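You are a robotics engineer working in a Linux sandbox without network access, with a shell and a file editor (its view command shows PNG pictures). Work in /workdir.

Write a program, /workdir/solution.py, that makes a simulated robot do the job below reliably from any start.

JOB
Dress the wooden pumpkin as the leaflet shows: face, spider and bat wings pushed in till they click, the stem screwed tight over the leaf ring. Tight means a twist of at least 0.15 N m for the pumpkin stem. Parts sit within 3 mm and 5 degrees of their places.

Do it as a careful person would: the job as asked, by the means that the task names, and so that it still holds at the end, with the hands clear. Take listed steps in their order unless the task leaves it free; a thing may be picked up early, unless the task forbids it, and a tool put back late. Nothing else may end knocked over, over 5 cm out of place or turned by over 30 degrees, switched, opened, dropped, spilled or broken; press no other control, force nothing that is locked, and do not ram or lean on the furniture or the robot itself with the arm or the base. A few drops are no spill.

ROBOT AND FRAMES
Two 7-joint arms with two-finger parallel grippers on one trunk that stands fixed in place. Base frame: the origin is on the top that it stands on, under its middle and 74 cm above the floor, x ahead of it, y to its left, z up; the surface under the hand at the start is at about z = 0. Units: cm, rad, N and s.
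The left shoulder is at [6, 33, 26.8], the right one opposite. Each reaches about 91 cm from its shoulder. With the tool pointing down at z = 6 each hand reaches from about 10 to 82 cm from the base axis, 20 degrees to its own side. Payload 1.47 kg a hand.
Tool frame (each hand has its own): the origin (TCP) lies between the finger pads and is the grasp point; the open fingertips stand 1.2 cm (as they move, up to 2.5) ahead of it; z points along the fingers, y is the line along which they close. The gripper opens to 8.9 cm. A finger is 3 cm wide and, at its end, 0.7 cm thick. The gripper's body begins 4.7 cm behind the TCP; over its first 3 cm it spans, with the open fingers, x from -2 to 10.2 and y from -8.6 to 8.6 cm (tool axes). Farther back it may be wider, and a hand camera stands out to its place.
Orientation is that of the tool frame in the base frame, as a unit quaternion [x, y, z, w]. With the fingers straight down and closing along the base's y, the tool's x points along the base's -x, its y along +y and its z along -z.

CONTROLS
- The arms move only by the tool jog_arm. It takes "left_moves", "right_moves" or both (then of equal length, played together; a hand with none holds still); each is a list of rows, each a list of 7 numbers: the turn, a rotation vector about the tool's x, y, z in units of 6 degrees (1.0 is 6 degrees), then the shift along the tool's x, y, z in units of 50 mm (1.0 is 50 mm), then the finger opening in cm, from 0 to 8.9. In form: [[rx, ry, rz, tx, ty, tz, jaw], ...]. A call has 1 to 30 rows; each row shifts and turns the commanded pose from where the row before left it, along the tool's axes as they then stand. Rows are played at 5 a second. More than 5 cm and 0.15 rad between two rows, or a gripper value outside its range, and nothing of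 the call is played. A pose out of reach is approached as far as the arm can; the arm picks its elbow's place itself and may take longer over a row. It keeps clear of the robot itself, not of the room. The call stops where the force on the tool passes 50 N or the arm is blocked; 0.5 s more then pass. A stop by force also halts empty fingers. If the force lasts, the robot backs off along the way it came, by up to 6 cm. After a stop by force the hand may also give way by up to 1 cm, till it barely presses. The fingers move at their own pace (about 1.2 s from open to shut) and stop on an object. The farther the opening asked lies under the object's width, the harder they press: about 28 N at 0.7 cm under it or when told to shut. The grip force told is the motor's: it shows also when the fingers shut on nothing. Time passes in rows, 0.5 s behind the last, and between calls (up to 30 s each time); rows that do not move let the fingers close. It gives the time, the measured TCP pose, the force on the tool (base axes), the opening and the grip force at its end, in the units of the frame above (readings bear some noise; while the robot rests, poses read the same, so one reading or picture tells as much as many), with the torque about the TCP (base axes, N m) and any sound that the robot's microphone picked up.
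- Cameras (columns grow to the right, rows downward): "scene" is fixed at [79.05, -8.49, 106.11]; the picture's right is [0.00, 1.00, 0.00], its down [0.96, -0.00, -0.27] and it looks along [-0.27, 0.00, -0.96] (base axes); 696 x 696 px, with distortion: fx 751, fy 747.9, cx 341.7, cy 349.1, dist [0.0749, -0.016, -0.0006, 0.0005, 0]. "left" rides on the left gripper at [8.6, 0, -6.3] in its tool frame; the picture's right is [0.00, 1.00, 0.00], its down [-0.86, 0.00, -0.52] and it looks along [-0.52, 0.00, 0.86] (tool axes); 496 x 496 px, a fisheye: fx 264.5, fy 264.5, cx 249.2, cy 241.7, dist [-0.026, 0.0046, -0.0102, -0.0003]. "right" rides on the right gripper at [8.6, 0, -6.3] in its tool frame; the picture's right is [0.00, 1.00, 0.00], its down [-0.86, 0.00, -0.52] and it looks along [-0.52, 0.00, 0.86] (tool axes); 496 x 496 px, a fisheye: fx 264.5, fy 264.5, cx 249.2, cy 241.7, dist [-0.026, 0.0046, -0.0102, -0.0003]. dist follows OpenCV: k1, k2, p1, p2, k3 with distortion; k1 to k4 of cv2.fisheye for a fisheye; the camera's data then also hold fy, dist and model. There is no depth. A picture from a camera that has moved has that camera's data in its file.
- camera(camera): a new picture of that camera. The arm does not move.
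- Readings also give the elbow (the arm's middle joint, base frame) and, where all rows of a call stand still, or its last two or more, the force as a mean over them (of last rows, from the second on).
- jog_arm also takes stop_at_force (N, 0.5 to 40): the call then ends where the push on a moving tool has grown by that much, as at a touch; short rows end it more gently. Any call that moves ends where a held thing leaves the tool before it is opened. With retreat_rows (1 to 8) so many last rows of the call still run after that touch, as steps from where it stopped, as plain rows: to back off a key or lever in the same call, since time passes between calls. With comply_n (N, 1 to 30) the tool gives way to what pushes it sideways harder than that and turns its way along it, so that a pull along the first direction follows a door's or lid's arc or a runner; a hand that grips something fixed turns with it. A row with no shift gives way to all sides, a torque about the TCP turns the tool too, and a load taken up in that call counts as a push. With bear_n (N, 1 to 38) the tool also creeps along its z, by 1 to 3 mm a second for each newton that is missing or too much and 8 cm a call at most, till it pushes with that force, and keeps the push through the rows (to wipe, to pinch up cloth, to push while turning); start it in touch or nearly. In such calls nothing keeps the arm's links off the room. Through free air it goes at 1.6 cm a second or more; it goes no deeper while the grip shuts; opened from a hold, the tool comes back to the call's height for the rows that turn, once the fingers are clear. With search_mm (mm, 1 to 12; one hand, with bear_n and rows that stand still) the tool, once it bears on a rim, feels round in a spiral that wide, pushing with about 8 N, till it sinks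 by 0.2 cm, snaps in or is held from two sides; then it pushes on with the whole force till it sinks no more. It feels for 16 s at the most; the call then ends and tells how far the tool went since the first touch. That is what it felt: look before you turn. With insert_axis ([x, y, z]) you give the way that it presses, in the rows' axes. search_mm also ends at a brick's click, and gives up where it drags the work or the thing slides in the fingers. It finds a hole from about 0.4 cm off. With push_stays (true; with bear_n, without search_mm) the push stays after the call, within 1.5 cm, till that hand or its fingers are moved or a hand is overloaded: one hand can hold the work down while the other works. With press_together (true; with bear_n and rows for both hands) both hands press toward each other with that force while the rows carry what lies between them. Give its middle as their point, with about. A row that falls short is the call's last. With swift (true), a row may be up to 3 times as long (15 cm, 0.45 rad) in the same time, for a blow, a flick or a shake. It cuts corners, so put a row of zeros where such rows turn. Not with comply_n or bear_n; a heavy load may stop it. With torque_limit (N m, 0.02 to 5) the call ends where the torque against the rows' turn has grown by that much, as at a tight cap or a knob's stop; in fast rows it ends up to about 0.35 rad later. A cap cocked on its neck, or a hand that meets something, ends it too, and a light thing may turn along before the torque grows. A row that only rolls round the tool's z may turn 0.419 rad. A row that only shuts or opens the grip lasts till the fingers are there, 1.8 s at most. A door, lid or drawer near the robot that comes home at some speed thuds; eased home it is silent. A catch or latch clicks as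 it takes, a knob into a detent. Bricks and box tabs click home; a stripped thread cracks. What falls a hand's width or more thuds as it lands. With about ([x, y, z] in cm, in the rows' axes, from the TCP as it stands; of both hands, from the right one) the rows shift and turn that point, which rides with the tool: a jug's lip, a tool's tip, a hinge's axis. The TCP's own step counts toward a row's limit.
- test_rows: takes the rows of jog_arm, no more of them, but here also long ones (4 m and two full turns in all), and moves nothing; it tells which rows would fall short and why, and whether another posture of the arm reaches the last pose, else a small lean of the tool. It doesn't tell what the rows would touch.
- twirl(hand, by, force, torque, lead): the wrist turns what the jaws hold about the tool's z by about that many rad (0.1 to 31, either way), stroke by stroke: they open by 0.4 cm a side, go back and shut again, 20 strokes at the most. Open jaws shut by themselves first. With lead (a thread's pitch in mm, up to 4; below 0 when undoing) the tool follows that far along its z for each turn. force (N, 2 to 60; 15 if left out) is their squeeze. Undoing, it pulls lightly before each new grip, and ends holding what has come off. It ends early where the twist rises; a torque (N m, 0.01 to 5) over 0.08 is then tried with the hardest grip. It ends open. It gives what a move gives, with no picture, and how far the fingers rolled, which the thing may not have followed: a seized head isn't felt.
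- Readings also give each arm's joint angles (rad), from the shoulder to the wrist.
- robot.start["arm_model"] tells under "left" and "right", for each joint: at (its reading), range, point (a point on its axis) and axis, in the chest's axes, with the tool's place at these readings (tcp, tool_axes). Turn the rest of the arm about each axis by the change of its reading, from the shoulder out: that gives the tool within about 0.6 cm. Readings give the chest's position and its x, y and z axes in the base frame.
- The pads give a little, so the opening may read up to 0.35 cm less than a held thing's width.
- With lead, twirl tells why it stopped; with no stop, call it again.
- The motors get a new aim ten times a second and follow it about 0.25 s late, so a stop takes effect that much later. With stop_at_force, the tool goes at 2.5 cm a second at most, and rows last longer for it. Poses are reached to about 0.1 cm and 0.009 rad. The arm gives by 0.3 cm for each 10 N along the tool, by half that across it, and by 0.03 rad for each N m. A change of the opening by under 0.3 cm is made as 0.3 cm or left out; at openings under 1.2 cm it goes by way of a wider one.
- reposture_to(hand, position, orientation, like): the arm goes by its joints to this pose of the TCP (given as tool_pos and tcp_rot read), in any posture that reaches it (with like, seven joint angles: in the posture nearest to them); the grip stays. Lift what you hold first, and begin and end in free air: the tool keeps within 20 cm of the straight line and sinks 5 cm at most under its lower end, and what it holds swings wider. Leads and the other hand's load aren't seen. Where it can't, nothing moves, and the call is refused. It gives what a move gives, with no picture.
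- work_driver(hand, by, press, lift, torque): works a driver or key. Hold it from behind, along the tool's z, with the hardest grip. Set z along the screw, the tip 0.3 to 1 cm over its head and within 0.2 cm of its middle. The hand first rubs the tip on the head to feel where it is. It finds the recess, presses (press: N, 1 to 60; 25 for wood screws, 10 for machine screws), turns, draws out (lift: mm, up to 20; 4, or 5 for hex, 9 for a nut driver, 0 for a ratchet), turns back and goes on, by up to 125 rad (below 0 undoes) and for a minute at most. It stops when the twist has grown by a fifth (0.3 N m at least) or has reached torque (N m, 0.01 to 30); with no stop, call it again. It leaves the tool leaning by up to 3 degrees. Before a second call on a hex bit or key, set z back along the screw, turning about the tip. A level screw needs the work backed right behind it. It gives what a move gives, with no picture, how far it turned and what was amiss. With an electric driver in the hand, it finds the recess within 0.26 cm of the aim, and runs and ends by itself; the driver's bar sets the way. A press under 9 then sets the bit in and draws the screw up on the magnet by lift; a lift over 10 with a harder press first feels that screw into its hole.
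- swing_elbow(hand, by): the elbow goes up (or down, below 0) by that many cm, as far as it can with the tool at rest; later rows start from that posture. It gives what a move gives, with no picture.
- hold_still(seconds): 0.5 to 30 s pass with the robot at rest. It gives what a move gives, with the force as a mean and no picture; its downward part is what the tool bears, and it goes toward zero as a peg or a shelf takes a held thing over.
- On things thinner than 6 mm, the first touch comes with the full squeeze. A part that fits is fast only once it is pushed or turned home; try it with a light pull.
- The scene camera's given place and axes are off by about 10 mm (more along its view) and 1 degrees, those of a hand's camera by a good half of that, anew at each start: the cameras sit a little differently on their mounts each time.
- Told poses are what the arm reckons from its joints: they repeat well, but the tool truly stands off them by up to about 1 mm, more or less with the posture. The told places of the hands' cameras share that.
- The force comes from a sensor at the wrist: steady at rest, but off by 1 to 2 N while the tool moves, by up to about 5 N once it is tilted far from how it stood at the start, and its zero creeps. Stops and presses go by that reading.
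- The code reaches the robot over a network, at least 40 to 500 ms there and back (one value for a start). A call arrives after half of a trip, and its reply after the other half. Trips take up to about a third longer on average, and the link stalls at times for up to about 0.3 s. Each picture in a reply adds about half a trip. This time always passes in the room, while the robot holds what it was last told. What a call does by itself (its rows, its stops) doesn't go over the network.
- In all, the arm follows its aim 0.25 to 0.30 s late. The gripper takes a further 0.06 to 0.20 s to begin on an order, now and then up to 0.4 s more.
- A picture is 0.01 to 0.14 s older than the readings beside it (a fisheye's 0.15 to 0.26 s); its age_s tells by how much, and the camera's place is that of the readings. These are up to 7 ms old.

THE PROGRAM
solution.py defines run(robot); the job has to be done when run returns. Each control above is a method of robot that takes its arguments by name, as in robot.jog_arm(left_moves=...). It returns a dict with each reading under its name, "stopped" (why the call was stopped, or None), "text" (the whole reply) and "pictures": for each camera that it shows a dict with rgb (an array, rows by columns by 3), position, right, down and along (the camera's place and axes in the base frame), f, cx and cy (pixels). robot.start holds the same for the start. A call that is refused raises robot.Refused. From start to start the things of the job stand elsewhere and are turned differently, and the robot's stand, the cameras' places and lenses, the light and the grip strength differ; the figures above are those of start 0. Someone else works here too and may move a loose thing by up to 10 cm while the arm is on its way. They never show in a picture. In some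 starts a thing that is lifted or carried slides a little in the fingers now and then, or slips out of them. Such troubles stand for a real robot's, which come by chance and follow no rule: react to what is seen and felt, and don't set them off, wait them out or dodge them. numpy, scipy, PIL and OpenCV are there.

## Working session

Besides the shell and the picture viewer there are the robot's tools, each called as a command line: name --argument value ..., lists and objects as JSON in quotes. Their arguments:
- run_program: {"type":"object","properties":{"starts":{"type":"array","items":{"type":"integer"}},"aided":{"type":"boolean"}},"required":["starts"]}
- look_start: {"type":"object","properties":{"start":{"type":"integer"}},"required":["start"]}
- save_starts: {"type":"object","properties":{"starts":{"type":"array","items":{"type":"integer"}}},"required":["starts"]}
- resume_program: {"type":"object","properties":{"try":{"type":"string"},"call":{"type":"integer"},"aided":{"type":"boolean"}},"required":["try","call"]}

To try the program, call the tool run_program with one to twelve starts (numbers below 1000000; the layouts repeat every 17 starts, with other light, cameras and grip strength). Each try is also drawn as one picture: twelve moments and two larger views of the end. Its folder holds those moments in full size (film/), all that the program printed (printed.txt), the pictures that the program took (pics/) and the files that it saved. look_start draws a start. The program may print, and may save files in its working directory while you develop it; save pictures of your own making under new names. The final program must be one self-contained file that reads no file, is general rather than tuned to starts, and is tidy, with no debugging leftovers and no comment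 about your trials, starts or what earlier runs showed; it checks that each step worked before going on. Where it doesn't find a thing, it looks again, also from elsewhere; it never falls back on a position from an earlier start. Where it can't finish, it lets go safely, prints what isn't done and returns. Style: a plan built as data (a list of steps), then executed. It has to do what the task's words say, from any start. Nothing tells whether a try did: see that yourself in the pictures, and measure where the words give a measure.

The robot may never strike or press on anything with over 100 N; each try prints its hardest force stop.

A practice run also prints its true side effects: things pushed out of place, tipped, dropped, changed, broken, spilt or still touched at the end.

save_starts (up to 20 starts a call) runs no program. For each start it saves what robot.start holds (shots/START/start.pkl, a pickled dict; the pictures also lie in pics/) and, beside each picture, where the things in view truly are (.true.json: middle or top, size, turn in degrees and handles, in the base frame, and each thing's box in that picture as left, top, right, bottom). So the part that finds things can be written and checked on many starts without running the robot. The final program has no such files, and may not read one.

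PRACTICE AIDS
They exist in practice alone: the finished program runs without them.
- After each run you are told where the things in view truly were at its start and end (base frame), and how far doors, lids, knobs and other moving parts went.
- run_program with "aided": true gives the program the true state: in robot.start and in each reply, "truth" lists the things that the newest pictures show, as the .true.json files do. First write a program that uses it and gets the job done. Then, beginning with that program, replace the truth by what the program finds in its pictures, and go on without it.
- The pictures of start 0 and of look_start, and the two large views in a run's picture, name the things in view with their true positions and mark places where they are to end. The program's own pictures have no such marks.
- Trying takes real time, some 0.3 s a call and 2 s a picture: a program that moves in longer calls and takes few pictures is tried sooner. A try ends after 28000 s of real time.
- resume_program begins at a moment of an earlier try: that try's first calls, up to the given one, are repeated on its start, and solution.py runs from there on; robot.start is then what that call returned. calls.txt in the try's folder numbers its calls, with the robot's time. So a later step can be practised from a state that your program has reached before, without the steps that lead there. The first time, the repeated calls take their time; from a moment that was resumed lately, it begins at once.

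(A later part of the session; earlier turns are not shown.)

```bash
cd /workdir/dev; cat m20*.py m25*.py m40*.py m45*.py
```

```text
# ---------------------------------------------------------------- shapes

AIR, DARK, WHITE, PEG, ORANGE, HOLE, PURPLE, GREEN, BROWN, WOOD, PAPER, TEAL, UNKNOWN = range(13)


class Shape:
    """A solid made of convex pieces, each given as (material, points)."""

    def __init__(self, pieces, spacing=0.14):
        self.pieces = [(material, np.asarray(points, float)) for material, points in pieces]
        self.materials = np.array([material for material, _ in pieces])
        self.hulls = [ConvexHull(points) for _, points in self.pieces]
        planes = [np.unique(hull.equations.round(7), axis=0) for hull in self.hulls]
        self.planes = np.vstack(planes)
        self.starts = np.cumsum([0] + [len(p) for p in planes[:-1]])
        self.corners = np.vstack([hull.points[hull.vertices] for hull in self.hulls])
        self.middle = (self.corners.min(0) + self.corners.max(0)) / 2
        self.half = self.corners.max(0) - self.middle
        self.radius = np.linalg.norm(self.corners - self.middle, axis=1).max()
        self.spacing = spacing
        head = np.vstack([points for material, points in self.pieces if material != PEG])
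        self.head = (head.min(0) + head.max(0)) / 2

    def edges(self):
        """Dots along all edges: place, direction, the two faces' normals, material, length."""
        rows = []
        for material, hull in zip(self.materials, self.hulls):
            for face, k in np.argwhere(hull.neighbors > np.arange(len(hull.neighbors))[:, None]):
                n1, n2 = hull.equations[[face, hull.neighbors[face, k]], :3]
                if n1 @ n2 < 0.99999:
                    a, b = hull.points[np.delete(hull.simplices[face], k)]
                    length = np.linalg.norm(b - a)
                    count = max(1, round(length / self.spacing))
                    rest = [*unit(b - a), *n1, *n2, material, length / count]
                    rows += [[*(a + (b - a) * (i + 0.5) / count), *rest] for i in range(count)]
        rows = np.array(rows)
        return (*np.split(rows[:, :12], 4, axis=1), rows[:, 12].astype(int), rows[:, 13])

    def skin(self):
        """Points spread over the surface."""
        step, points = 2 * self.spacing, []
        for hull in self.hulls:
            for a, b, c in hull.points[hull.simplices]:
                n = int(max(np.linalg.norm([a - b, b - c, c - a], axis=1)) / step * 1.5) + 1
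                i, j = np.triu_indices(n + 1)
                points.append(a + np.outer(i, b - a) / n + np.outer(n - j, c - a) / n)
        points = np.vstack([self.edges[0], *points])
        spread = np.unique(np.round(points / step), axis=0, return_index=True)[1]
        return np.vstack([np.unique(self.corners, axis=0), points[spread]])

    def fences(self):
        """Each piece's faces, with more planes laid against its corners."""
        ways = unit(np.delete(box(*[(-1, 0, 1)] * 3), 13, axis=0))
        faces = np.split(self.planes, self.starts[1:])
        return np.vstack([np.r_[own, np.c_[ways, -(points @ ways.T).max(0)]]
                          for own, (_, points) in zip(faces, self.pieces)]).T.copy()

    def rests(self):
        """The directions that point down in the ways that the solid can lie on a table."""
        weights = [hull.volume for hull in self.hulls]
        arms = self.corners - np.average([points.mean(0) for _, points in self.pieces], 0, weights)
        faces = np.unique(ConvexHull(arms).equations.round(5), axis=0)
        rocked = unit(faces[:, None, :3] + 0.01 * np.r_[np.eye(3), -np.eye(3)])
        return faces[((rocked @ arms.T).max(2) > -faces[:, 3:] - 1e-4).all(1), :3]

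    def distance(self, points):
        """A close lower bound of each point's distance from the solid; below zero inside it."""
        starts = self.starts + 26 * np.arange(len(self.starts))
        found = [np.maximum.reduceat(some @ self.fences[:3] + self.fences[3], starts, axis=1).min(1)
                 for some in np.array_split(points.reshape(-1, 3), points.size // 1500 + 1)]
        return np.concatenate(found).reshape(points.shape[:-1])

    def cast(self, eye, rays):
        """How far each ray goes until it meets the solid, and the material that it meets."""
        depth, material = np.full(len(rays), np.inf), np.full(len(rays), AIR)
        near = np.linalg.norm(np.cross(self.middle - eye, rays), axis=1) < self.radius
        if near.any():
            slope = rays[near] @ self.planes[:, :3].T + 1e-12
            t = -(self.planes[:, :3] @ eye + self.planes[:, 3]) / slope
            enter = np.maximum.reduceat(np.where(slope < 0, t, 0.0), self.starts, axis=1)
            leave = np.minimum.reduceat(np.where(slope > 0, t, np.inf), self.starts, axis=1)
            enter[(enter >= leave) | (enter <= 0)] = np.inf
            depth[near] = enter.min(1)
            material[near] = np.where(np.isfinite(depth[near]), self.materials[enter.argmin(1)], AIR)
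        return depth, material


def box(x, y, z):
    return np.array(list(itertools.product(x, y, z)), float)


def prism(outline, low, high):
    return np.array([(x, y, z) for x, y in outline for z in (low, high)], float)


def lathe(profile, sides=24, phase=0.0):
    angles = phase + np.arange(sides) * 2 * np.pi / sides
    return np.array([r * heading(a) + z * Z for r, z in profile for a in angles])


def oblong(half_x, half_y, rounding=0.0):
    corner = [(half_x, half_y) + rounding * (heading(a)[:2] - 1) for a in np.linspace(0, np.pi / 2, 4)]
    return np.unique([point * (x, y) for point in corner for x in (-1, 1) for y in (-1, 1)], axis=0)


def disc(radius):
    return lathe([(radius, 0.0)], 20)[:, :2]


def room_round(solids, centres, radii=0.0, enough=3.0):
    """How far balls stay from the table and from (shape, pose) pairs."""
    radii = np.broadcast_to(radii, centres.shape[:-1])
    room = np.minimum(centres[..., 2] - radii, enough)
    for shape, T in solids:
        local = (centres - T[:3, 3]) @ T[:3, :3]
        near = (np.abs(local - shape.middle) - shape.half).max(-1) < radii + enough
        if near.any():
            room[near] = np.minimum(room[near], shape.distance(local[near]) - radii[near])
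    return room
# ---------------------------------------------------------------- the toy
# A part's frame lies under its head on the peg's axis: z points out of the pumpkin and y upward on it.

PEG_LENGTH, CROWN, STUD_TOP, RING_HEIGHT, STEM_HEIGHT, BOARD_TOP = 1.6, 12.2, 14.2, 0.9, 3.6, 2.2


def socket(azimuth, elevation, radius, height, aside=0.0):
    """A hole's frame in the pumpkin's, whose face looks along -y."""
    azimuth, elevation = np.radians([azimuth, elevation])
    normal = heading(azimuth) * np.cos(elevation) + Z * np.sin(elevation)
    return pose(frame(normal, np.cross(Z, normal)), heading(azimuth) * radius + Z * height) @ shift(X * aside)


FACE = socket(-90, 32, 5.52, 7.58)
HOLES = {
    "nose": (FACE, oblong(0.545, 0.39)),
    "mouth": (FACE @ shift((0, -2.9, 0)), oblong(0.945, 0.39)),
    "left eye": (FACE @ shift((2.9, 2.3, 0)), disc(0.535)),
    "right eye": (FACE @ shift((-2.9, 2.3, 0)), disc(0.535)),
    "spider": (socket(42.3, 51.8, 5.84, 10.59), disc(0.535)),
    "left wing": (socket(0, 25, 7.85, 8.14, -0.4), oblong(0.45, 0.66)),
    "right wing": (socket(180, 25, 7.85, 8.14, 0.4), oblong(0.45, 0.66)),
}
SEATS = {**{name: seat for name, (seat, _) in HOLES.items()},
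         "leaf ring": shift(CROWN * Z), "stem": shift((CROWN + RING_HEIGHT) * Z)}


def kind_of(name):
    return name.split()[-1]


@functools.lru_cache(maxsize=None)
def pumpkin_shape(fitted):
    """The pumpkin with the named parts on it."""
    body = lathe([(8.6 * np.cos(a), 6.1 + 6.8 * np.sin(a)) for a in np.linspace(-1.12, 1.12, 9)], 20)
    for seat in [shift(CROWN * Z)] + [seat for seat, _ in HOLES.values()]:
        body -= np.maximum((body - seat[:3, 3]) @ seat[:3, 2], 0)[:, None] * seat[:3, 2]
    pieces = [(ORANGE, body), (PEG, prism(disc(0.495), CROWN - 0.1, STUD_TOP))]
    pieces += [(HOLE, apply(seat, prism(rim, -0.005, 0.01))) for name, (seat, rim) in HOLES.items() if name not in fitted]
    for name in fitted:
        own = [(UNKNOWN, prism(disc(2.9), 0, 0.8)), (GREEN, prism(disc(2.0), 0.8, RING_HEIGHT))]
        own = own if name == "leaf ring" else SHAPES[kind_of(name)].pieces
        pieces += [(material, apply(SEATS[name], points)) for material, points in own if material != PEG]
    return Shape(pieces)


def pegged(rim, *head):
    return Shape([(PEG, prism(rim, -PEG_LENGTH, 0.02)), *head], 0.1)


def mouth_shape():
    cuts = [[(2.77 * x, 0.45 + 0.68 * x * x), (2.77 * x, -1.18 + 1.27 * x * x)] for x in np.linspace(-1, 1, 7)]
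    lips = [(DARK, prism(a + b, 0, 1.33)) for a, b in zip(cuts, cuts[1:])]
    teeth = [(WHITE, box((0.46 * s, 1.34 * s), (-0.24, 0.47), (1.3, 1.35))) for s in (-1, 1)]
    return pegged(oblong(0.88, 0.34), *lips, *teeth)


def spider_paint():
    """Rings of dots on the spider's back, and how bright its painted legs and eyes make each."""
    rings = [(1.28, 0.2), (1.28, 0.7), (1.26, 1.05), (1.19, 1.3), (1.06, 1.5), (0.93, 1.66), (0.75, 1.78)]
    dots = lathe(rings, 180).reshape(len(rings), 180, 3)
    around = np.arctan2(dots[..., 1], dots[..., 0])
    legs = (np.cos(10 * around) < -0.6) & (np.abs(np.cos(around)) > 0.3) & (dots[..., 2] > 0.45)
    eyes = np.min([np.linalg.norm(dots - (x, -0.87, 1.67), axis=2) for x in (-0.3, 0.3)], axis=0) < 0.23
    return dots, np.maximum(0.4 * legs, eyes)


def wing_shape():
    rim = np.array([(0.99, 0), (1.9, 2.2), (2.79, 3.55), (2.15, 5.48), (0.4, 6.91), (-0.11, 5.75), (-1.33, 5.3),
                    (-0.96, 4.18), (-1.92, 3.05), (-1.16, 2.14), (-1.53, 0.85), (-0.98, 0)])
    plates = [(0, 1, 9, 10, 11), (1, 2, 3, 7, 8, 9), (2, 3, 5, 6, 7), (2, 3, 4, 5), (0, 1, 7, 9)]
    return pegged(oblong(0.38, 0.57), *[(PURPLE, np.roll(prism(rim[list(p)], -0.57, 0.57), 1, axis=1)) for p in plates])


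def ring_shape():
    leaf = list(zip(np.linspace(-np.pi / 6, np.pi / 6, 7), (2.07, 2.35, 2.69, 2.89, 2.69, 2.35, 2.07)))
    leaves = [[(0, 0)] + [radius * heading(a + k * np.pi / 3)[:2] for a, radius in leaf] for k in range(6)]
    return Shape([(GREEN, prism(rim, 0, RING_HEIGHT)) for rim in leaves + [disc(2.0)]]
                 + [(UNKNOWN, prism(disc(0.55), -0.01, RING_HEIGHT + 0.01))])


def stem_shape():
    profile = [(1.42, 0), (1.27, 1.2), (1.22, 2.45), (1.29, 3.48), (0.9, STEM_HEIGHT)]
    return Shape([(BROWN, lathe(stretch, 20)) for stretch in (profile[:2], profile[1:3], profile[2:])]
                 + [(UNKNOWN, prism(disc(0.55), -0.01, 0.01))])


PARTS = {**dict.fromkeys(("nose", "mouth", "eye", "spider"), (DARK, WHITE)),
         "wing": (PURPLE,), "ring": (GREEN,), "stem": (BROWN,)}
ROUND = ("eye", "spider", "ring", "stem")
PEGGED = ("nose", "mouth", "eye", "spider", "wing")
SHAPES = {
    "nose": pegged(oblong(0.48, 0.33), (DARK, prism([(-1.14, -0.87), (1.14, -0.87), (-0.36, 0.87), (0.36, 0.87)], 0, 1.3))),
    "mouth": mouth_shape(),
    "eye": pegged(disc(0.49), (WHITE, lathe([(1.35, 0), (1.35, 1.19), (1.21, 1.33)], 20)),
                  (DARK, prism(disc(0.73), 1.3, 1.34))),
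    "spider": pegged(disc(0.49), (DARK, lathe([(1.28, 0), (1.28, 0.95), (1.19, 1.3), (0.95, 1.65), (0.4, 1.9)], 16))),
    "wing": wing_shape(),
    "ring": ring_shape(),
    "stem": stem_shape(),
    "leaflet": Shape([(PAPER, np.vstack([prism(oblong(21, 9.65), 0, 0.3), box((-21, 21), (4.8, 5.8), (26.5,))]))], 0.5),
    "board": Shape([(WOOD, prism(oblong(10.03, 13.02, 1.2), 0, BOARD_TOP))], 0.4),
    "board top": Shape([(WOOD, prism(oblong(10.03, 13.02, 1.2), 2.05, 2.1))], 0.4),
    "bin": Shape([(TEAL, np.vstack([prism(oblong(11.77, 10.54, 2.18), 7.0, 7.3), prism(oblong(11.2, 10.0, 2.0), 0, 0.1)])),
                  (UNKNOWN, prism(oblong(10.7, 9.5, 1.5), 7, 7.4))], 0.5),
}
# ---------------------------------------------------------------- arms and hands

WIDE = 8.8
PAD = 1.5


def fingertip(opening):
    """How far the fingertips stand ahead of the TCP."""
    return np.sqrt(5.5 ** 2 - (opening / 2 - 0.9) ** 2) - 3.08


@functools.lru_cache(maxsize=None)
def gripper_in_steps(millimetres):
    h, tip = millimetres / 20, fingertip(millimetres / 10)
    out = min(h + 5.1, 8.7)
    finger = [np.vstack([box((0.16 - x, x - 0.16), y, (end,)), box((-x, x), y, (end - 0.16, tip - 3.9))])
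              for x, y, end in ((PAD, (h + 0.2, h + 0.7), tip), (PAD - 0.05, (h, h + 0.25), tip - 0.12))]
    finger.append(box((-0.78, 0.78), (h + 0.2, h + 1.35), (tip - 4.3, tip - 1.15)))
    knuckle = np.vstack([box((-1.55, 1.55), (h, h + 1.9), (tip - 3.6,)), box((-1.4, 1.4), (0.5, 4.0), (-7.0,)),
                         box((-0.8, 0.8), (out,), (-3.5 - 0.4 * h, -7.2)), box((-0.8, 0.8), (5.0,), (-8.6,))])
    body = [np.vstack([box((-2.2, 2.2), (-4.5, 4.5), (-4.6,)), box((-2.2, 2.2), (-5.1, 5.1), (-5.5, -11.0)),
                       lathe([(4.0, -12.0), (4.0, -18.0)], 8)]),
            box((-5.6, -2.5), (-1.7, 1.7), (-11.6, -7.9)),
            apply(MOUNT, box((-1.7, 1.7), (-1.7, 1.7), (-2.9, -1.0))),
            np.vstack([box((3.5,), (-0.6, 0.6), (-12.6, -11.2)), box((9.0,), (-0.6, 0.6), (-9.6, -8.4))])]
    half = [(DARK, piece) for piece in finger] + [(UNKNOWN, knuckle)]
    return Shape(half + [(material, piece * (1, -1, 1)) for material, piece in half] + [(UNKNOWN, p) for p in body], 0.2)


def gripper(opening):
    return gripper_in_steps(int(round(10 * max(opening, 0.0))))


def hand_balls(opening):
    """Balls (x, y, z, radius) that cover a hand, in its tool frame."""
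    h, tip = opening / 2, fingertip(opening)
    half = [(x, h + y, tip - 0.1, 0.1) for x in (-1.35, 1.35) for y in (0.15, 0.6)]
    half += [(x, h + 0.35, tip - 0.38, 0.38) for x in (-1.13, -0.57, 0, 0.57, 1.13)]
    half += [(x, h + 0.35, tip - back, 0.4) for x in (-1.13, 1.13) for back in (1.0, 1.6, 2.3, 3.0)]
    half += [(x, h + 0.8, tip - back, 0.62) for x in (-0.3, 0.3) for back in (1.6, 2.4, 3.2)]
    half += [(x, y, -5.6, 1.2) for x in (-1.15, 1.15) for y in (0.8, 2.3, 3.7)]
    half += [(0, h + 1.6, tip - 5.2, 1.9), (0, min(h + 3.3, 6.8), -5.2 - 0.25 * h, 2.2),
             (0, 3.0, -7.8, 2.8), (0, 0.8, -7.8, 2.8), (0, 1.7, -11.5, 4.0)]
    middle = [(0, 0, -15.5, 5.0), (-4.0, 0, -9.8, 2.8), (9.4, 0, -7.6, 2.6), (6.3, 0, -10.3, 1.8)]
    return np.vstack([half, np.array(half) * (1, -1, 1, 1), middle])


def hand_room(solids, tools, openings):
    """How far an empty hand stays from the table and the solids, for each tool pose with its opening."""
    room, openings = np.zeros(len(tools)), np.broadcast_to(openings, len(tools))
    for opening in np.unique(openings):
        balls, rows = hand_balls(opening), openings == opening
        room[rows] = room_round(solids, carry(tools[rows], balls[:, :3]), balls[:, 3], 2.0).min(-1)
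    return room


class Arm:
    """Kinematics and bulk of one arm. All methods work on batches of postures."""

    # Balls round the links of the upright arm: link, x, y and z from the shoulder, radius.
    BULK = [(0, 0, 0, 0, 6), (1, 0, 7.3, 0, 6), (1, 0, 7.3, 5.5, 6.3), (1, 0, 2.5, 6, 6.3), (1, 0, 7.3, 11, 6.6),
            (1, 0, 2, 10.5, 6.8), (1, 0, 0, 17, 5.5), (2, 2, 0, 23.5, 6), (2, 5.3, 1.5, 29.3, 6.7),
            (3, 5.3, -6.5, 29.3, 6.5), (3, -1, -6, 36.5, 6.3), (3, -2.5, 0, 37, 6), (3, -2.5, 0, 42, 5.5),
            (3, -2.5, 0, 48, 5.5), (4, -2.5, 0, 53, 6.5), (4, -2.5, -1, 58, 7.5), (4, -2.5, -1, 63.5, 8),
            (5, -9.3, 0, 63.5, 6.3), (5, -10.1, 0, 68.5, 5)]
    SEEDS = [(0, 0.2, swivel, 1.8, roll, bend, 0) for swivel in (0, -0.8, 0.8)
             for roll, bend in ((0, 1.0), (-1.5, 1.2), (1.5, 1.2), (0, -0.8))]

    def __init__(self, model, chest):
        self.at = np.array(model["at"])
        self.low, self.high = np.array(model["range"]).T
        self.low[3] = 0.45
        self.points = apply(chest, model["point"])
        self.axes = unit(np.array(model["axis"]) @ chest[:3, :3].T)
        self.tool = chest @ pose(frame(model["tool_axes"][2], model["tool_axes"][0]), model["tcp"])
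        self.skew = np.cross(np.eye(3), self.axes[:, None, :])
        self.shoulder = self.points[0]
        straight = self.links(np.zeros(7))[0]
        self.owners = [link for link, *_ in self.BULK]
        self.centres = np.array([apply(inv(straight[k]), self.shoulder + place) for k, *place, _ in self.BULK])
        self.radii = np.array([radius for *_, radius in self.BULK], float)

    def links(self, q):
        """How each link is displaced from the model's posture."""
        d = (np.atleast_2d(q) - self.at)[:, :, None, None]
        R = np.eye(3) + np.sin(d) * self.skew + (1 - np.cos(d)) * (self.skew @ self.skew)
        A = np.zeros(R.shape[:2] + (4, 4))
        A[..., :3, :3] = R
        A[..., :3, 3] = self.points - np.einsum("njab,jb->nja", R, self.points)
        A[..., 3, 3] = 1
        for j in range(1, 7):
            A[:, j] = A[:, j - 1] @ A[:, j]
        return A

    def forward(self, q):
        return self.links(q)[:, 6] @ self.tool

    def balls(self, q, hand):
        """Centres and radii of the links' balls followed by the given ones of the hand."""
        A = self.links(q)[:, self.owners + [6] * len(hand)]
        centres = np.vstack([self.centres, apply(self.tool, hand[:, :3])])
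        return np.einsum("njab,jb->nja", A[..., :3, :3], centres) + A[..., :3, 3], np.r_[self.radii, hand[:, 3]]

    def strain(self, q):
        """How awkward postures are, and the slope of that."""
        squeeze = np.maximum(0, 0.6 - (self.high - q)) - np.maximum(0, 0.6 - (q - self.low))
        ease = np.array([0.05, 0.2, 0.5, 0, 0.05, 0, 0])
        flipped = np.minimum(q - 0.3, 0) * np.eye(7)[5]
        return (4 * squeeze ** 2 + ease * q ** 2 + flipped ** 2).sum(-1), 8 * squeeze + 2 * ease * q + 2 * flipped

    def solve(self, goals, q, rounds, relax=0.0, wrapping=False):
        """Postures near q that reach the goals, and whether they do."""
        for _ in range(rounds):
            A = self.links(q)
            T = A[:, 6] @ self.tool
            axes = np.einsum("njab,jb->nja", A[..., :3, :3], self.axes)
            points = np.einsum("njab,jb->nja", A[..., :3, :3], self.points) + A[..., :3, 3]
            Jt = np.concatenate([np.cross(axes, T[:, None, :3, 3] - points) / 30, axes], 2)
            J = Jt.transpose(0, 2, 1)
            miss = np.c_[(goals[..., :3, 3] - T[:, :3, 3]) / 30,
                         turn_vector(goals[..., :3, :3] @ T[:, :3, :3].transpose(0, 2, 1))]
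            drift = -relax * self.strain(q)[1][..., None]
            step = (drift + Jt @ np.linalg.solve(J @ Jt + 1e-3 * np.eye(6), miss[..., None] - J @ drift))[..., 0]
            q = q + step * np.minimum(1, 0.6 / np.maximum(np.abs(step).max(1, keepdims=True), 1e-9))
            if wrapping:
                q = np.c_[np.clip(q, self.low + 0.1, self.high - 0.1)[:, :6], wrap(q[:, 6])]
            else:
                q = np.clip(q, self.low + 0.1, self.high - 0.1)
        return q, np.linalg.norm(miss, axis=1) < 3e-3

    def reach(self, goals, near):
        """Many postures for each of the goals: the goal's number and the posture."""
        seeds = np.tile(np.vstack([self.SEEDS, near]), (len(goals), 1, 1))
        wrists = goals[:, :3, 3] - 24 * goals[:, :3, 2] - self.shoulder
        seeds[:, :-1, 0] = np.arctan2(wrists[:, 1:2], wrists[:, :1]) * np.sign(self.axes[0, 2]) - seeds[:, :-1, 2]
        which = np.repeat(np.arange(len(goals)), seeds.shape[1])
        q = self.solve(goals[which], seeds.reshape(-1, 7), 8, wrapping=True)[0]
        swung = np.abs(seeds[..., 2].ravel()) > 0.3
        which, q = np.r_[which, which[swung]], np.r_[self.solve(goals[which], q, 10, relax=0.15)[0], q[swung]]
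        q, good = self.solve(goals[which], q, 5)
        return which[good], q[good]
# ---------------------------------------------------------------- ways to hold a part

# A block inside a part that the pads can press from two sides: the closing axis and the ranges of x, y and z.
# A shaky one meets the pads only with its corners.
Pinch = collections.namedtuple("Pinch", "axis x y z shaky", defaults=[False])


def peg_pinches(x, y, top):
    return [Pinch(axis, (-x, x), (-y, y), (-PEG_LENGTH, high)) for axis, high in ((X, 0), (Y, 0), (Z, top))]


def round_pinch(radius, low, high):
    return Pinch(X, (-radius, radius), (0, 0), (low, high))


PINCHES = {
    "nose": [Pinch(Y, (-0.36, 0.36), (-0.89, 0.89), (0, 1.3)), Pinch(X, (-1.19, 1.19), (-0.87, 0.1), (0, 1.3), True),
             *peg_pinches(0.48, 0.33, 1.35)],
    "mouth": [Pinch(X, (-2.79, 2.79), (0.1, 1.1), (0, 1.3)), Pinch(Y, (-0.3, 0.3), (-1.2, 1.2), (0, 1.3)),
              *[Pinch(Z, (1.6 * s, 2.6 * s), (0, 0.7), (0, 1.35)) for s in (-1, 1)], *peg_pinches(0.88, 0.34, 1.35)],
    "eye": [round_pinch(1.33, 0, 1.2), round_pinch(0.49, -PEG_LENGTH, 0), peg_pinches(0.33, 0.33, 1.35)[2]],
    "spider": [round_pinch(1.29, 0, 1.1), round_pinch(0.49, -PEG_LENGTH, 0), peg_pinches(0.25, 0.25, 1.9)[2]],
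    "wing": [Pinch(X, (-0.6, 0.6), (-0.6, 1.2), (1.5, 4.5)), peg_pinches(0.4, 0.6, 0)[1]],
    "ring": [round_pinch(2.82, 0, RING_HEIGHT)],
    "stem": [round_pinch(1.25, 1.8, STEM_HEIGHT), round_pinch(1.36, 0, 1.4)],
}
# How high over a part's base the fingers have to stay while they fit it.
FREE_FOOT = {**dict.fromkeys(PEGGED, 0.33), "wing": 1.2, "ring": 0.17, "stem": 1.7}
# In how many ways a part may be turned on its seat.
TURNS = {**dict.fromkeys(PEGGED, 1), "eye": 24, "ring": 6, "stem": 12}
LETTING_GO = 0.9
GRIP = np.dtype([("tool", float, (4, 4)), ("width", float), ("opening", float), ("cost", float),
                 ("fitting", bool), ("passing", bool)])


def rate_grip(kind, block, width, tool):
    """The cost of a grip on a block, and whether it may serve to fit the part or to pass it on; None if it is none."""
    tip = fingertip(width)
    x, y, z = apply(inv(tool), SHAPES[kind].skin).T
    under = (np.abs(x) < PAD + 0.27) & (z < tip + 0.27)
    if (under & (np.abs(y) > width / 2 + 0.1)).any() or z.min() < -4.0:
        return None
    x, _, z = apply(inv(tool), block).T
    inset = np.minimum(PAD - np.abs(x), tip - z)
    if inset.max() < 0.38:
        return None
    span = np.hypot(np.ptp(x[inset > 0.1]), np.ptp(z[inset > 0.1]))
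    heights = apply(tool, box((-PAD, PAD), (-width / 2, width / 2), (tip - 4, tip)))[:, 2]
    fitting = heights.min() > FREE_FOOT[kind] and tool[2, 2] < -0.85
    cost = 2 * ramp(inset.max(), 0.8, 0.3) + 2 * ramp(span, 1.2, 0.2) - 0.15 * span + 0.2 * abs(x.mean())
    passing = heights.max() < FREE_FOOT[kind] - 0.4
    hindrance = 2.5 * np.hypot(*tool[:2, 2]) if fitting else 1.5 * ramp(heights.min(), -0.1, -0.6) * (not passing)
    return cost + hindrance, fitting, passing


@functools.lru_cache(maxsize=None)
def grips(kind):
    """Tool poses, in a part's frame, in which the fingers hold it."""
    rows = []
    for axis, *ranges, shaky in PINCHES[kind]:
        block = np.unique(box(*[np.linspace(*ends, 9) for ends in ranges]), axis=0)
        width = np.ptp(block @ axis)
        level = pose(frame(np.roll(axis, 1), np.roll(axis, 2)), block.mean(0))
        rolls = [spin(Z * k * np.pi / 12) for k in range(12 if kind in ROUND and axis[0] else 1)]
        for angle, aside, depth in box(np.arange(24) * np.pi / 12, (-1.3, -1, -0.6, 0, 0.6, 1, 1.3),
                                       (-0.15, 0.05, 0.26, 0.5, 0.8, 1.3)):
            tool = level @ spin(Y * angle) @ shift((aside, 0, depth - fingertip(width)))
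            rating = rate_grip(kind, block, width, tool)
            if rating:
                cost, *uses = (rating[0] + 6, False, False) if shaky else rating
                rows += [(roll @ tool * (flip, flip, 1, 1), width, width + slack, cost + extra, *uses)
                         for roll in rolls for flip in (1, -1) for slack, extra in ((1.4, 0.0), (0.7, 0.8))]
    return np.array(rows, GRIP).view(np.recarray)


def cheapest(options, count):
    """The cheapest grips, only one for each way of turning the hand."""
    options = options[np.argsort(options.cost, kind="stable")]
    looks = np.round(options.tool[:, :3, :3].reshape(-1, 9) * 9.3).astype(int)
    return options[np.sort(np.unique(looks, axis=0, return_index=True)[1])[:count]]


def seats_of(name):
    count = TURNS[kind_of(name)]
    return np.array([SEATS[name] @ spin(Z * 2 * np.pi * k / count) for k in range(count)])


def facing(T):
    """The heading of a pose's z axis."""
    return np.arctan2(T[1, 2], T[0, 2])


def handle(fitted):
    """The TCP's height and the width where the pumpkin is held from above."""
    width = 2.7 if "stem" in fitted else 1.0
    return CROWN + RING_HEIGHT * ("leaf ring" in fitted) + 0.25 + fingertip(width), width


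def seat_room(name, fitted, tool, width):
    """For each turn of a part on its seat, how far the hand stays from the pumpkin and the hand that holds that."""
    tools = seats_of(name) @ tool
    pumpkin = [(pumpkin_shape(tuple(each for each in fitted if each != name)), np.eye(4))]
    room = np.minimum(hand_room(pumpkin, tools, width), hand_room(pumpkin, tools, width + LETTING_GO))
    if name in HOLES:
        height, thickness = handle(fitted)
        holders = [downward(height * Z, facing(SEATS[name]) + side * np.pi / 2) for side in (-1, 1)]
        beside = np.max([hand_room([(gripper(thickness), T)], tools, width) for T in holders], 0)
        over_boards = hand_room([], shift(-BOARD_TOP * Z) @ tools, width)
        room = np.min([room, beside - 0.7, over_boards - 0.7], 0)
    return np.where(tools[:, 2, 2] < -0.25, room, -1.0)


def takeovers(options, tool, width):
    """Those of the grips with which a second hand can take a part that is held with the given tool pose."""
    aloft = shift(50 * Z)
    giver = [(gripper(opening), aloft @ tool) for opening in (width, width + LETTING_GO)]
    room = np.min([hand_room(giver, aloft @ options.tool @ shift(-back * Z), opening)
                   for back, opening in ((0, options.width), (0, options.opening), (3, options.opening))], axis=0)
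    return options[room > 0.35]
```

```bash
cd /workdir/dev; cat m50*.py m60*.py
```

```text
# ---------------------------------------------------------------- the robot in its room

PICTURE_AGE = 0.35
EMPTY = 0.3
PARKED = (0.45, -0.39, -0.45, 2.15, -0.17, 1.36)
BARE = np.zeros((0, 4))


class Setback(Exception):
    """A step did not work out; it may be tried again."""


class Thing:
    """Something on the table. While a hand carries it, its pose is relative to that hand's tool."""

    def __init__(self, kind, shape, place):
        self.kind, self.shape, self.pose = kind, shape, place
        self.carrier = None


class Rig:
    """Moves the robot, keeping it clear of the things that it knows of."""

    def __init__(self, robot):
        self.robot = robot
        self.reading = robot.start
        chest = pose(np.array(robot.start["chest axes"]).T, robot.start["chest position"])
        self.arms = {hand: Arm(robot.start["arm_model"][hand], chest) for hand in HANDS}
        self.jaw = dict.fromkeys(HANDS, WIDE)
        self.mount = dict.fromkeys(HANDS, MOUNT)
        self.sightings = {hand: [] for hand in HANDS}
        self.things = []
        self.settled = True
        self.clicked = False
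        self.random = np.random.default_rng(0)
        posts = [(0, 0, 6.0, 120)] + [(*arm.shoulder[:2], 7.0, 18) for arm in self.arms.values()]
        self.stand = Shape([(UNKNOWN, lathe([(r, 0), (r, top)], 8) + (x, y, 0)) for x, y, r, top in posts], 2)

    # -- readings

    def call(self, name, **arguments):
        self.reading = getattr(self.robot, name)(**arguments)
        self.settled = False
        self.clicked |= any("heard" in line and "snap" in line for line in self.reading["text"].splitlines())
        for hand in HANDS:
            if self.load(hand) and self.opening(hand) < EMPTY:
                self.lose(self.load(hand), "has slipped out")
        return self.reading

    def told_tool(self, hand):
        R = Rotation.from_quat(self.reading[f"{hand}_tcp_rot"]).as_matrix()
        return pose(R, self.reading[f"{hand}_tool_pos"])

    def tool(self, hand):
        """The tool's pose, with the readings' offset from the hand camera's place taken out."""
        T = self.told_tool(hand)
        if not self.sightings[hand]:
            return T
        told, seen = np.array(self.sightings[hand][-20:]).transpose(1, 0, 2, 3)
        if np.allclose(T[:3, :3], told[-1, :3, :3], atol=0.003) and gap(T, told[-1])[0] < 0.025:
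            return seen[-1]
        lean = turn_vector(seen[:, :3, :3] @ told[:, :3, :3].transpose(0, 2, 1)).mean(0)
        return pose(turn(lean) @ T[:3, :3], T[:3, 3] + (seen - told)[:, :3, 3].mean(0))

    def joints(self, hand):
        return np.array(self.reading[f"{hand}_joint angles"])

    def opening(self, hand):
        return self.reading[f"{hand}_grip_width"]

    def force(self, hand):
        return np.array(self.reading.get(f"{hand}_mean force", self.reading[f"{hand}_contact_force"]))

    def picture(self, hand):
        if not self.settled:
            time.sleep(PICTURE_AGE)
            self.settled = True
        view = View(self.robot.camera(camera=hand)["pictures"][hand], self.mount[hand])
        self.sightings[hand].append((self.told_tool(hand), view.tool))
        view.covers = [solid for each in HANDS for solid in self.hand_solids(each)]
        return view

    # -- what is where

    def lose(self, thing, why):
        """Forget where a thing is, so that it will be sought anew."""
        self.things.remove(thing)
        if thing.kind == "pumpkin":
            reach = np.hypot(*thing.shape.corners[:, :2].T).max() + 10
            self.things.append(Thing("unseen", Shape([(UNKNOWN, prism(disc(reach), 0, 14.5))], 2), thing.pose))
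        raise Setback(f"the {thing.kind} {why}")

    def place_of(self, thing):
        return self.tool(thing.carrier) @ thing.pose if thing.carrier else thing.pose

    def load(self, hand):
        return next((thing for thing in self.things if thing.carrier == hand), None)

    def solids(self, *but):
        return [(thing.shape, thing.pose) for thing in self.things if thing.carrier is None and thing not in but]

    def hand_solids(self, hand):
        load, tool = self.load(hand), self.tool(hand)
        return [(gripper(self.opening(hand)), tool)] + ([(load.shape, tool @ load.pose)] if load else [])

    def bulk(self, hand):
        balls, load = hand_balls(self.opening(hand)), self.load(hand)
        if load is None:
            return balls
        cells = np.unique(np.round(load.shape.skin / 1.2), axis=0) * 1.2
        return np.vstack([balls, np.c_[apply(load.pose, cells), np.full(len(cells), 0.6)]])

    def clearance(self, hand, tools, solids=None):
        """How far a hand and its load would stay from the things, or from other solids, at each of the tool poses."""
        balls = self.bulk(hand)
        return room_round(solids or self.solids(), carry(tools, balls[:, :3]), balls[:, 3]).min(-1)

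    def room(self, hand, q, balls, partner=None):
        """How far an arm in the postures q stays from the things, from itself and from the other arm."""
        centres, radii = self.arms[hand].balls(q, balls)
        room = np.min([room_round(solids, centres[:, k:], radii[k:]).min(1)
                       for solids, k in ((self.solids(), 1), ([(self.stand, np.eye(4))], 6))], 0)
        partner = self.joints(other(hand)) if partner is None else partner
        theirs, sizes = self.arms[other(hand)].balls(partner, self.bulk(other(hand)))
        apart = cdist(centres.reshape(-1, 3), theirs[0]) - sizes
        room = np.minimum(room, (apart.min(1).reshape(len(centres), -1) - radii).min(1))
        inner, outer = slice(0, 14), slice(len(Arm.BULK) - 2, None)
        own = np.linalg.norm(centres[:, inner, None] - centres[:, None, outer], axis=3)
        return np.minimum(room, (own - radii[inner, None] - radii[outer] + 2.0).min((1, 2)))

    # -- planning

    def postures(self, hand, paths, penalties=0.0, partner=None):
        """For each list of tool poses: the cost and the best posture from which the arm can follow it."""
        arm, now = self.arms[hand], self.joints(hand)
        paths, penalties = np.array(paths), np.broadcast_to(penalties, len(paths))
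        costs, best = np.full(len(paths), np.inf), np.zeros((len(paths), 7))
        tried = np.argsort(penalties, kind="stable")[:np.clip(np.isfinite(penalties).sum(), 1, 200)]
        which, starts = arm.reach(paths[tried, 0], now)
        if not len(which):
            return costs, best
        which, q, worst = tried[which], starts, np.zeros(len(which))
        for k in range(paths.shape[1]):
            q, good = arm.solve(paths[which, k], q, 6 if k else 1)
            room = self.room(hand, q, BARE, partner)
            worst = np.maximum(worst, np.where(good & (room > 0.5), arm.strain(q)[0] + 0.2 * (3 - room), np.inf))
        worst += 0.08 * np.abs(starts - now).max(1) + penalties[which]
        for i in np.argsort(-worst):
            costs[which[i]], best[which[i]] = worst[i], starts[i]
        return costs, best

    def route(self, hand, goal, shunned):
        """Postures that lead to the goal through free air."""
        arm, start, balls = self.arms[hand], self.joints(hand), self.bulk(hand)
        ends = np.array([start, goal])
        tools, tight = arm.forward(ends), self.room(hand, ends, balls)
        nodes = [ends]
        for up, back, aside in ((0, 5, 0), (6, 0, 0), (4, 10, 0), (14, 0, 0), (8, 5, 10), (22, 0, 5), (14, 5, 22)):
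            raised = shift((0, aside * side_of(hand), up)) @ tools @ shift(-back * Z)
            nodes.append(arm.solve(raised, ends, 8)[0])
        for end in ends:
            nodes += [[np.r_[PARKED, end[6]]], [np.r_[end[0], -0.2, end[2], 1.7, 0, 1.5, end[6]]]]
        mix = self.random.uniform(size=(40, 1))
        nodes.append(mix * start + (1 - mix) * goal + self.random.normal((0, -0.3, 0, -0.2, 0, 0.2, 0), 0.3, (40, 7)))
        nodes = np.vstack(nodes)
        nodes[2:] = np.clip(nodes[2:], arm.low + 0.12, arm.high - 0.12)
        nodes = np.vstack([ends, nodes[2:][self.room(hand, nodes[2:], balls) > 2.0]])

        def passable(i, j):
            count = int(np.abs(nodes[j] - nodes[i]) @ (60, 60, 45, 55, 25, 27, 11) / 2.0) + 3
            share = np.linspace(0, 1, count)[:, None]
            q = nodes[i] * (1 - share) + nodes[j] * share
            tcp = arm.forward(q)[:, :3, 3]
            if tcp[:, 2].min() < tcp[[0, -1], 2].min() - 3 or tcp[:, 0].max() > max(62, *tcp[[0, -1], 0] + 1):
                return False
            if np.linalg.norm(tcp - tcp[0] * (1 - share) - tcp[-1] * share, axis=1).max() > 15:
                return False
            away = np.linalg.norm(tcp[:, None] - tools[:, :3, 3], axis=2)
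            return (self.room(hand, q, balls) > np.minimum(1.5, (tight - 0.25 + 0.15 * away).min(1))).all()

        costs = np.abs(nodes[:, None] - nodes).max(2) + 1.2
        costs[0, 1] = costs[1, 0] = 0 if shunned else costs[0, 1]
        costs *= self.random.uniform(1, 1 + shunned, costs.shape)
        checked = set()
        for _ in range(400):
            before = dijkstra(costs, indices=0, return_predecessors=True)[1]
            if before[1] < 0:
                break
            path = [1]
            while path[0]:
                path.insert(0, before[path[0]])
            for leg in zip(path, path[1:]):
                if leg not in checked and not passable(*leg):
                    costs[leg] = costs[leg[::-1]] = 0
                    break
                checked.add(leg)
            else:
                return nodes[path[1:]]
        raise Setback(f"the {hand} arm finds no free way")

    # -- moving

    def travel(self, hand, goal):
        """Take an arm to a posture."""
        for attempt in range(4):
            try:
                for q in self.route(hand, goal, attempt):
                    T = self.arms[hand].forward(q)[0]
                    turned = Rotation.from_matrix(T[:3, :3]).as_quat().tolist()
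                    if self.call("reposture_to", hand=hand, position=T[:3, 3].tolist(), orientation=turned,
                                 like=q.tolist())["stopped"]:
                        raise Setback(f"the {hand} arm was stopped on its way")
                return
            except self.robot.Refused:
                continue
        raise Setback(f"the {hand} arm refuses every way")

    def go(self, hand, paths, penalties=0.0):
        """Go to the beginning of the easiest of several tool paths; tells which one that is."""
        costs, postures = self.postures(hand, paths, penalties)
        for best in np.argsort(costs)[:np.isfinite(costs).sum()]:
            if self.room(hand, postures[best], self.bulk(hand))[0] > 0.2:
                self.travel(hand, postures[best])
                return best
        raise Setback(f"the {hand} arm cannot get there")

    def jog(self, hand, *steps, pace=2.0, spin_pace=0.12, rest=0, **options):
        """Move a tool through steps, each a pose relative to the one before; tells whether it got through."""
        rows = []
        for step in steps:
            vector = turn_vector(step)
            count = int(np.ceil(max(np.linalg.norm(step[:3, 3]) / pace, np.linalg.norm(vector) / spin_pace, 1e-6)))
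            rows += [[*vector / count / np.radians(6), *turn(-vector * i / count) @ step[:3, 3] / count / 5]
                     for i in range(count)]
        rows = [[*map(float, row), float(self.jaw[hand])] for row in rows + [[0] * 6] * rest]
        for done in range(0, len(rows), 30):
            if self.call("jog_arm", **{f"{hand}_moves": rows[done:done + 30]}, **options)["stopped"]:
                return False
        return True

    def glide(self, hand, *goals, **options):
        """Move a tool in straight lines through poses, with nothing expected in its way."""
        poses = np.array([self.tool(hand), *goals])
        room = self.room(hand, self.arms[hand].solve(poses, np.tile(self.joints(hand), (len(poses), 1)), 8)[0], BARE)
        if room.min() < min(room[0] - 0.2, 0.0):
            raise Setback(f"the {hand} arm has no room to go on")
        if not self.jog(hand, *[inv(a) @ b for a, b in zip(poses, goals)], **options):
            raise Setback(f"the {hand} hand was stopped: {self.reading['stopped']}")
        if np.any(np.array(gap(self.tool(hand), goals[-1])) > (0.5, 0.05)):
            raise Setback(f"the {hand} hand fell short")

    def set_jaw(self, hand, opening):
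        if opening != self.jaw[hand]:
            self.jaw[hand] = opening
            self.jog(hand, rest=1)
        return self.opening(hand)

    def let_go(self, hand, back=5.0, way=-Z):
        """Open the fingers a little and draw them back."""
        load = self.load(hand)
        if load:
            load.pose, load.carrier = self.place_of(load), None
        if not self.jaw[hand]:
            self.set_jaw(hand, min(max(self.opening(hand), 0.5) + LETTING_GO, WIDE))
        goal = self.tool(hand) @ shift(back * way)
        for _ in range(3):
            if self.jog(hand, inv(self.tool(hand)) @ goal, pace=1.0):
                break

    def park(self, hand):
        """Bring a hand out of the way of the other."""
        if np.abs(self.joints(hand) - self.parked(hand)).max() > 0.2:
            self.travel(hand, self.parked(hand))

    def parked(self, hand):
        return np.r_[PARKED, np.clip(self.joints(hand)[6], -2, 2)]
# ---------------------------------------------------------------- keeping track of things

# Tool poses from which the left hand's camera overlooks its half of the table: place, heading and lean.
TOUR = [((52, 34, 24), 0, 0), ((50, 24, 20), 130, -25), ((48, 12, 27), 20, -10), ((47, 20, 20), -70, -25)]


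class Scout(Rig):
    """Finds the things with the hands' cameras, and finds them again."""

    def __init__(self, robot):
        super().__init__(robot)
        self.fitted = ()
        self.hints = []
        unseen = {"leaflet": np.vstack([box((11,), (-23, 23), (0, 27)), box((15, 28), (-30, 30), (0, 27))]),
                  "unseen": box((10, 80), (-70, 70), (0, 14.5))}
        self.things = [Thing(kind, Shape([(UNKNOWN, block)], 2), np.eye(4)) for kind, block in unseen.items()]

    def all_of(self, *kinds):
        return [thing for thing in self.things if thing.kind in kinds]

    def placed(self, *kinds):
        return [(thing.shape, thing.pose) for thing in self.all_of(*kinds)]

    def replace(self, kinds, things):
        self.things = [thing for thing in self.things if thing.kind not in kinds] + things

    def note(self, kind, *poses):
        """Replace what is known of a kind of furniture, if it was found."""
        found = [Thing(kind, SHAPES[kind], T) for T in poses if T is not None]
        if len(found) >= len(self.all_of(kind)):
            self.replace([kind], found)

    @property
    def pumpkin(self):
        return self.all_of("pumpkin")[0]

    @property
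    def boards(self):
        return [thing.pose for thing in self.all_of("board")]

    def loose_kinds(self):
        """The kinds of the parts that should be lying about."""
        kinds = collections.Counter(kind_of(name) for name in SEATS if name not in self.fitted)
        return list((kinds - collections.Counter(thing.kind for thing in self.things if thing.carrier)).elements())

    def tour(self, hand, stray):
        """Pictures of a hand's half of the table; with stray, from other places than usual."""
        views, side = [], side_of(hand)
        self.set_jaw(hand, WIDE)
        for place, yaw, lean in TOUR:
            strays = stray * self.random.uniform((-8, -8, -3, -1.5), (8, 18, 3, 1.5), (1 + 5 * stray, 4))
            paths = [[downward((place + off[:3]) * (1, side, 1), side * np.radians(yaw) + off[3])
                      @ spin(-Y * np.radians(lean))] for off in strays]
            with contextlib.suppress(Setback):
                self.go(hand, paths)
                views.append(self.picture(hand))
        self.park(hand)
        if self.mount[hand] is MOUNT and len(views) > 2:
            mount, support = calibrate(views, gripper(self.opening(hand)))
            dbg('mount', hand, p6(inv(MOUNT) @ mount), support)  #D
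            if support > 0.5:
                self.mount[hand] = mount
                for view in views:
                    view.place = view.tool @ mount
        return views if self.mount[hand] is not MOUNT else []

    def survey(self):
        """Look over the table, and once more from elsewhere if something is missing.

        While a hand holds a part, the other one only seeks the pumpkin.
        """
        for hand in HANDS:
            self.park(hand)
        views, wanted = [], self.loose_kinds()
        hands = [hand for hand in HANDS if not self.load(hand)]
        for stray in (0, 1):
            views += [view for hand in hands for view in self.tour(hand, stray)]
            if len(views) < 3:
                continue
            if len(hands) == 2:
                self.note("leaflet", find_leaflet(views))
                self.note("bin", find_bin(views, self.placed("leaflet")))
            place = find_pumpkin(self.fitted, views, self.placed("leaflet", "bin"))
            if place is None:
                continue
            self.replace(("pumpkin", "unseen"), [Thing("pumpkin", pumpkin_shape(self.fitted), place)])
            if len(hands) == 1:
                break
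            covers = self.placed("leaflet", "bin", "pumpkin")
            self.note("board", *find_boards(views, covers))
            found = find_parts(wanted, views + self.hints, covers, self.boards) if wanted else []
            self.replace(PARTS, [Thing(each.kind, SHAPES[each.kind], each.pose) for each in found if each])
            dbg('survey', *['%s %s' % (t.kind, t.pose[:2, 3].round()) for t in self.things])  #D
            if all(found):
                break
        self.hints = []
        if not self.all_of("pumpkin"):
            raise Setback("the pumpkin is not to be seen")

    def look_at(self, hand, point, earlier=()):
        """A close picture of a point, from another side than the earlier ones."""
        tools = np.array([downward(point + heading(yaw) * out + Z * up, yaw)
                          for yaw, out, up in box(np.arange(12) * np.pi / 6, (0, 4), (8, 11, 15, 19))])
        eyes = (tools @ MOUNT)[:, :3, 3]
        ways, far = unit(eyes - point), np.linalg.norm(eyes - point, axis=1)
        seen = first_hit(self.placed("leaflet", "bin", "pumpkin", "board"), point + 0.3 * Z, ways)[0] > far
        penalties = 0.08 * far + sum(3 * ramp(ways @ unit(view.eye - point), 0.65, 1) for view in earlier)
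        self.go(hand, tools[:, None], penalties + 6 * ~seen + unless(self.clearance(hand, tools) > 1.5))
        return self.picture(hand)

    def locate(self, part):
        """Look closely at a loose part until it is plain how it lies; gives the pictures."""
        point, views = apply(part.pose, part.shape.head), []
        hand = HANDS[int(point[1] < 0)]
        alike = {kind for kind in self.loose_kinds() if PARTS[kind] == PARTS[part.kind]}
        self.park(other(hand))
        self.set_jaw(hand, 4.0)
        for count in range(1, 5):
            views.append(self.look_at(hand, point, views))
            seen = identify(point, alike, views, self.solids(part), self.boards) if count > 1 else []
            dbg('identify', part.kind, *['%s %.2f/%.2f %d' % (s.kind, s.merit, s.support, np.degrees(np.arccos(np.clip(s.pose[2, 2], -1, 1)))) for s in seen[:5]])  #D
            if not seen or seen[0].merit < 0.15 or seen[0].support < 0.45:
                continue
            best = seen[0]
            rival = max([each.merit for each in seen if differ(each, best)], default=0.0)
            if best.kind == part.kind and (rival < 0.7 * best.merit or count == 4):
                part.pose = best.pose
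                return views
        self.hints += views
        return self.lose(part, "is not where it was")

    def follow(self, part, hand, views):
        """Make sure from where a hand is that a loose part has not moved, and refine its place."""
        view = self.picture(hand)
        alone = refit(part.kind, part.pose, [view], self.solids(part), 0.15)
        dbg('follow', alone.support, alone.length, p6(inv(part.pose) @ alone.pose))  #D
        if alone.length > 40 and (alone.support < 0.3 or gap(alone.pose, part.pose)[0] > 0.6):
            raise Setback(f"the {part.kind} has moved")
        views[:] = [each.showing(part.shape, 0.1) for each in views] + [view]
        part.pose = refit(part.kind, part.pose, views, self.solids(part), 0.15).pose

    def check_pumpkin(self, views, least=0.3):
        """Refine the pumpkin's pose."""
        pumpkin = self.pumpkin
        covers, fits = self.solids(pumpkin), []
        for swings in ((0, -0.15, 0.15), (-0.45, -0.3, 0.3, 0.45)):
            fits += [fit_pumpkin(self.fitted, pumpkin.pose @ spin(swing * Z), views, covers) for swing in swings]
            fit = max(fits, key=lambda each: each.support ** 2 * each.length)
            if fit.support > 0.55:
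                break
        dbg('pumpkin', fit.support, fit.length, len(fits), p6(inv(pumpkin.pose) @ fit.pose)[[0, 1, 5]], true_of('wooden', fit.pose))  #D
        if fit.support < least:
            self.lose(pumpkin, "is not where it was")
        pumpkin.pose = fit.pose

    def check_load(self, part, views):
        """Refine how a part sits in its hand, from a picture of that hand and maybe one of the other."""
        tool = self.tool(part.carrier)
        views = [view.showing(part.shape, slack) for view, slack in zip(views, (0.02, 0.15))]
        pivot = tool @ shift(apply(part.pose, part.shape.head))

        def slid(x, z, tilt, play=0.06):
            guess = pivot @ pose(turn(Y * tilt), (x, 0, z)) @ inv(pivot) @ tool @ part.pose
            return fit_outline(part.shape, guess, views, (0.15, 0.04, 0.15, 0.01, play, 0.01), tool[:3, :3],
                               self.solids(), centre=part.shape.head)

        firm, loose = slid(0, 0, 0, 0.003), slid(0, 0, 0)
        fit = loose if loose.support > firm.support + 0.04 else firm
        if fit.support < 0.5:
            fits = [fit] + [slid(*slide) for slide in box((0, -0.5, 0.5), (0, -0.5, 0.5), (0, -0.35, 0.35))[1:]]
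            usual = np.median([each.length for each in fits]) + 1
            fit = max(fits, key=lambda each: each.support * min(each.length / usual, 1) + 0.12 * (each is fits[0]))
        dbg('load', part.kind, fit.support, fit.length, fit is firm, p6(inv(pivot) @ fit.pose @ inv(tool @ part.pose) @ pivot)[[0, 2, 4]], true_of(part.kind, fit.pose))  #D
        if fit.support > 0.3:
            agreement, turned = spider_turn(fit.pose, views, self.solids(), 0.25) if part.kind == "spider" else (0, None)
            part.pose = inv(tool) @ (turned if agreement > 0.35 else fit.pose)
        return fit.support > 0.3
```

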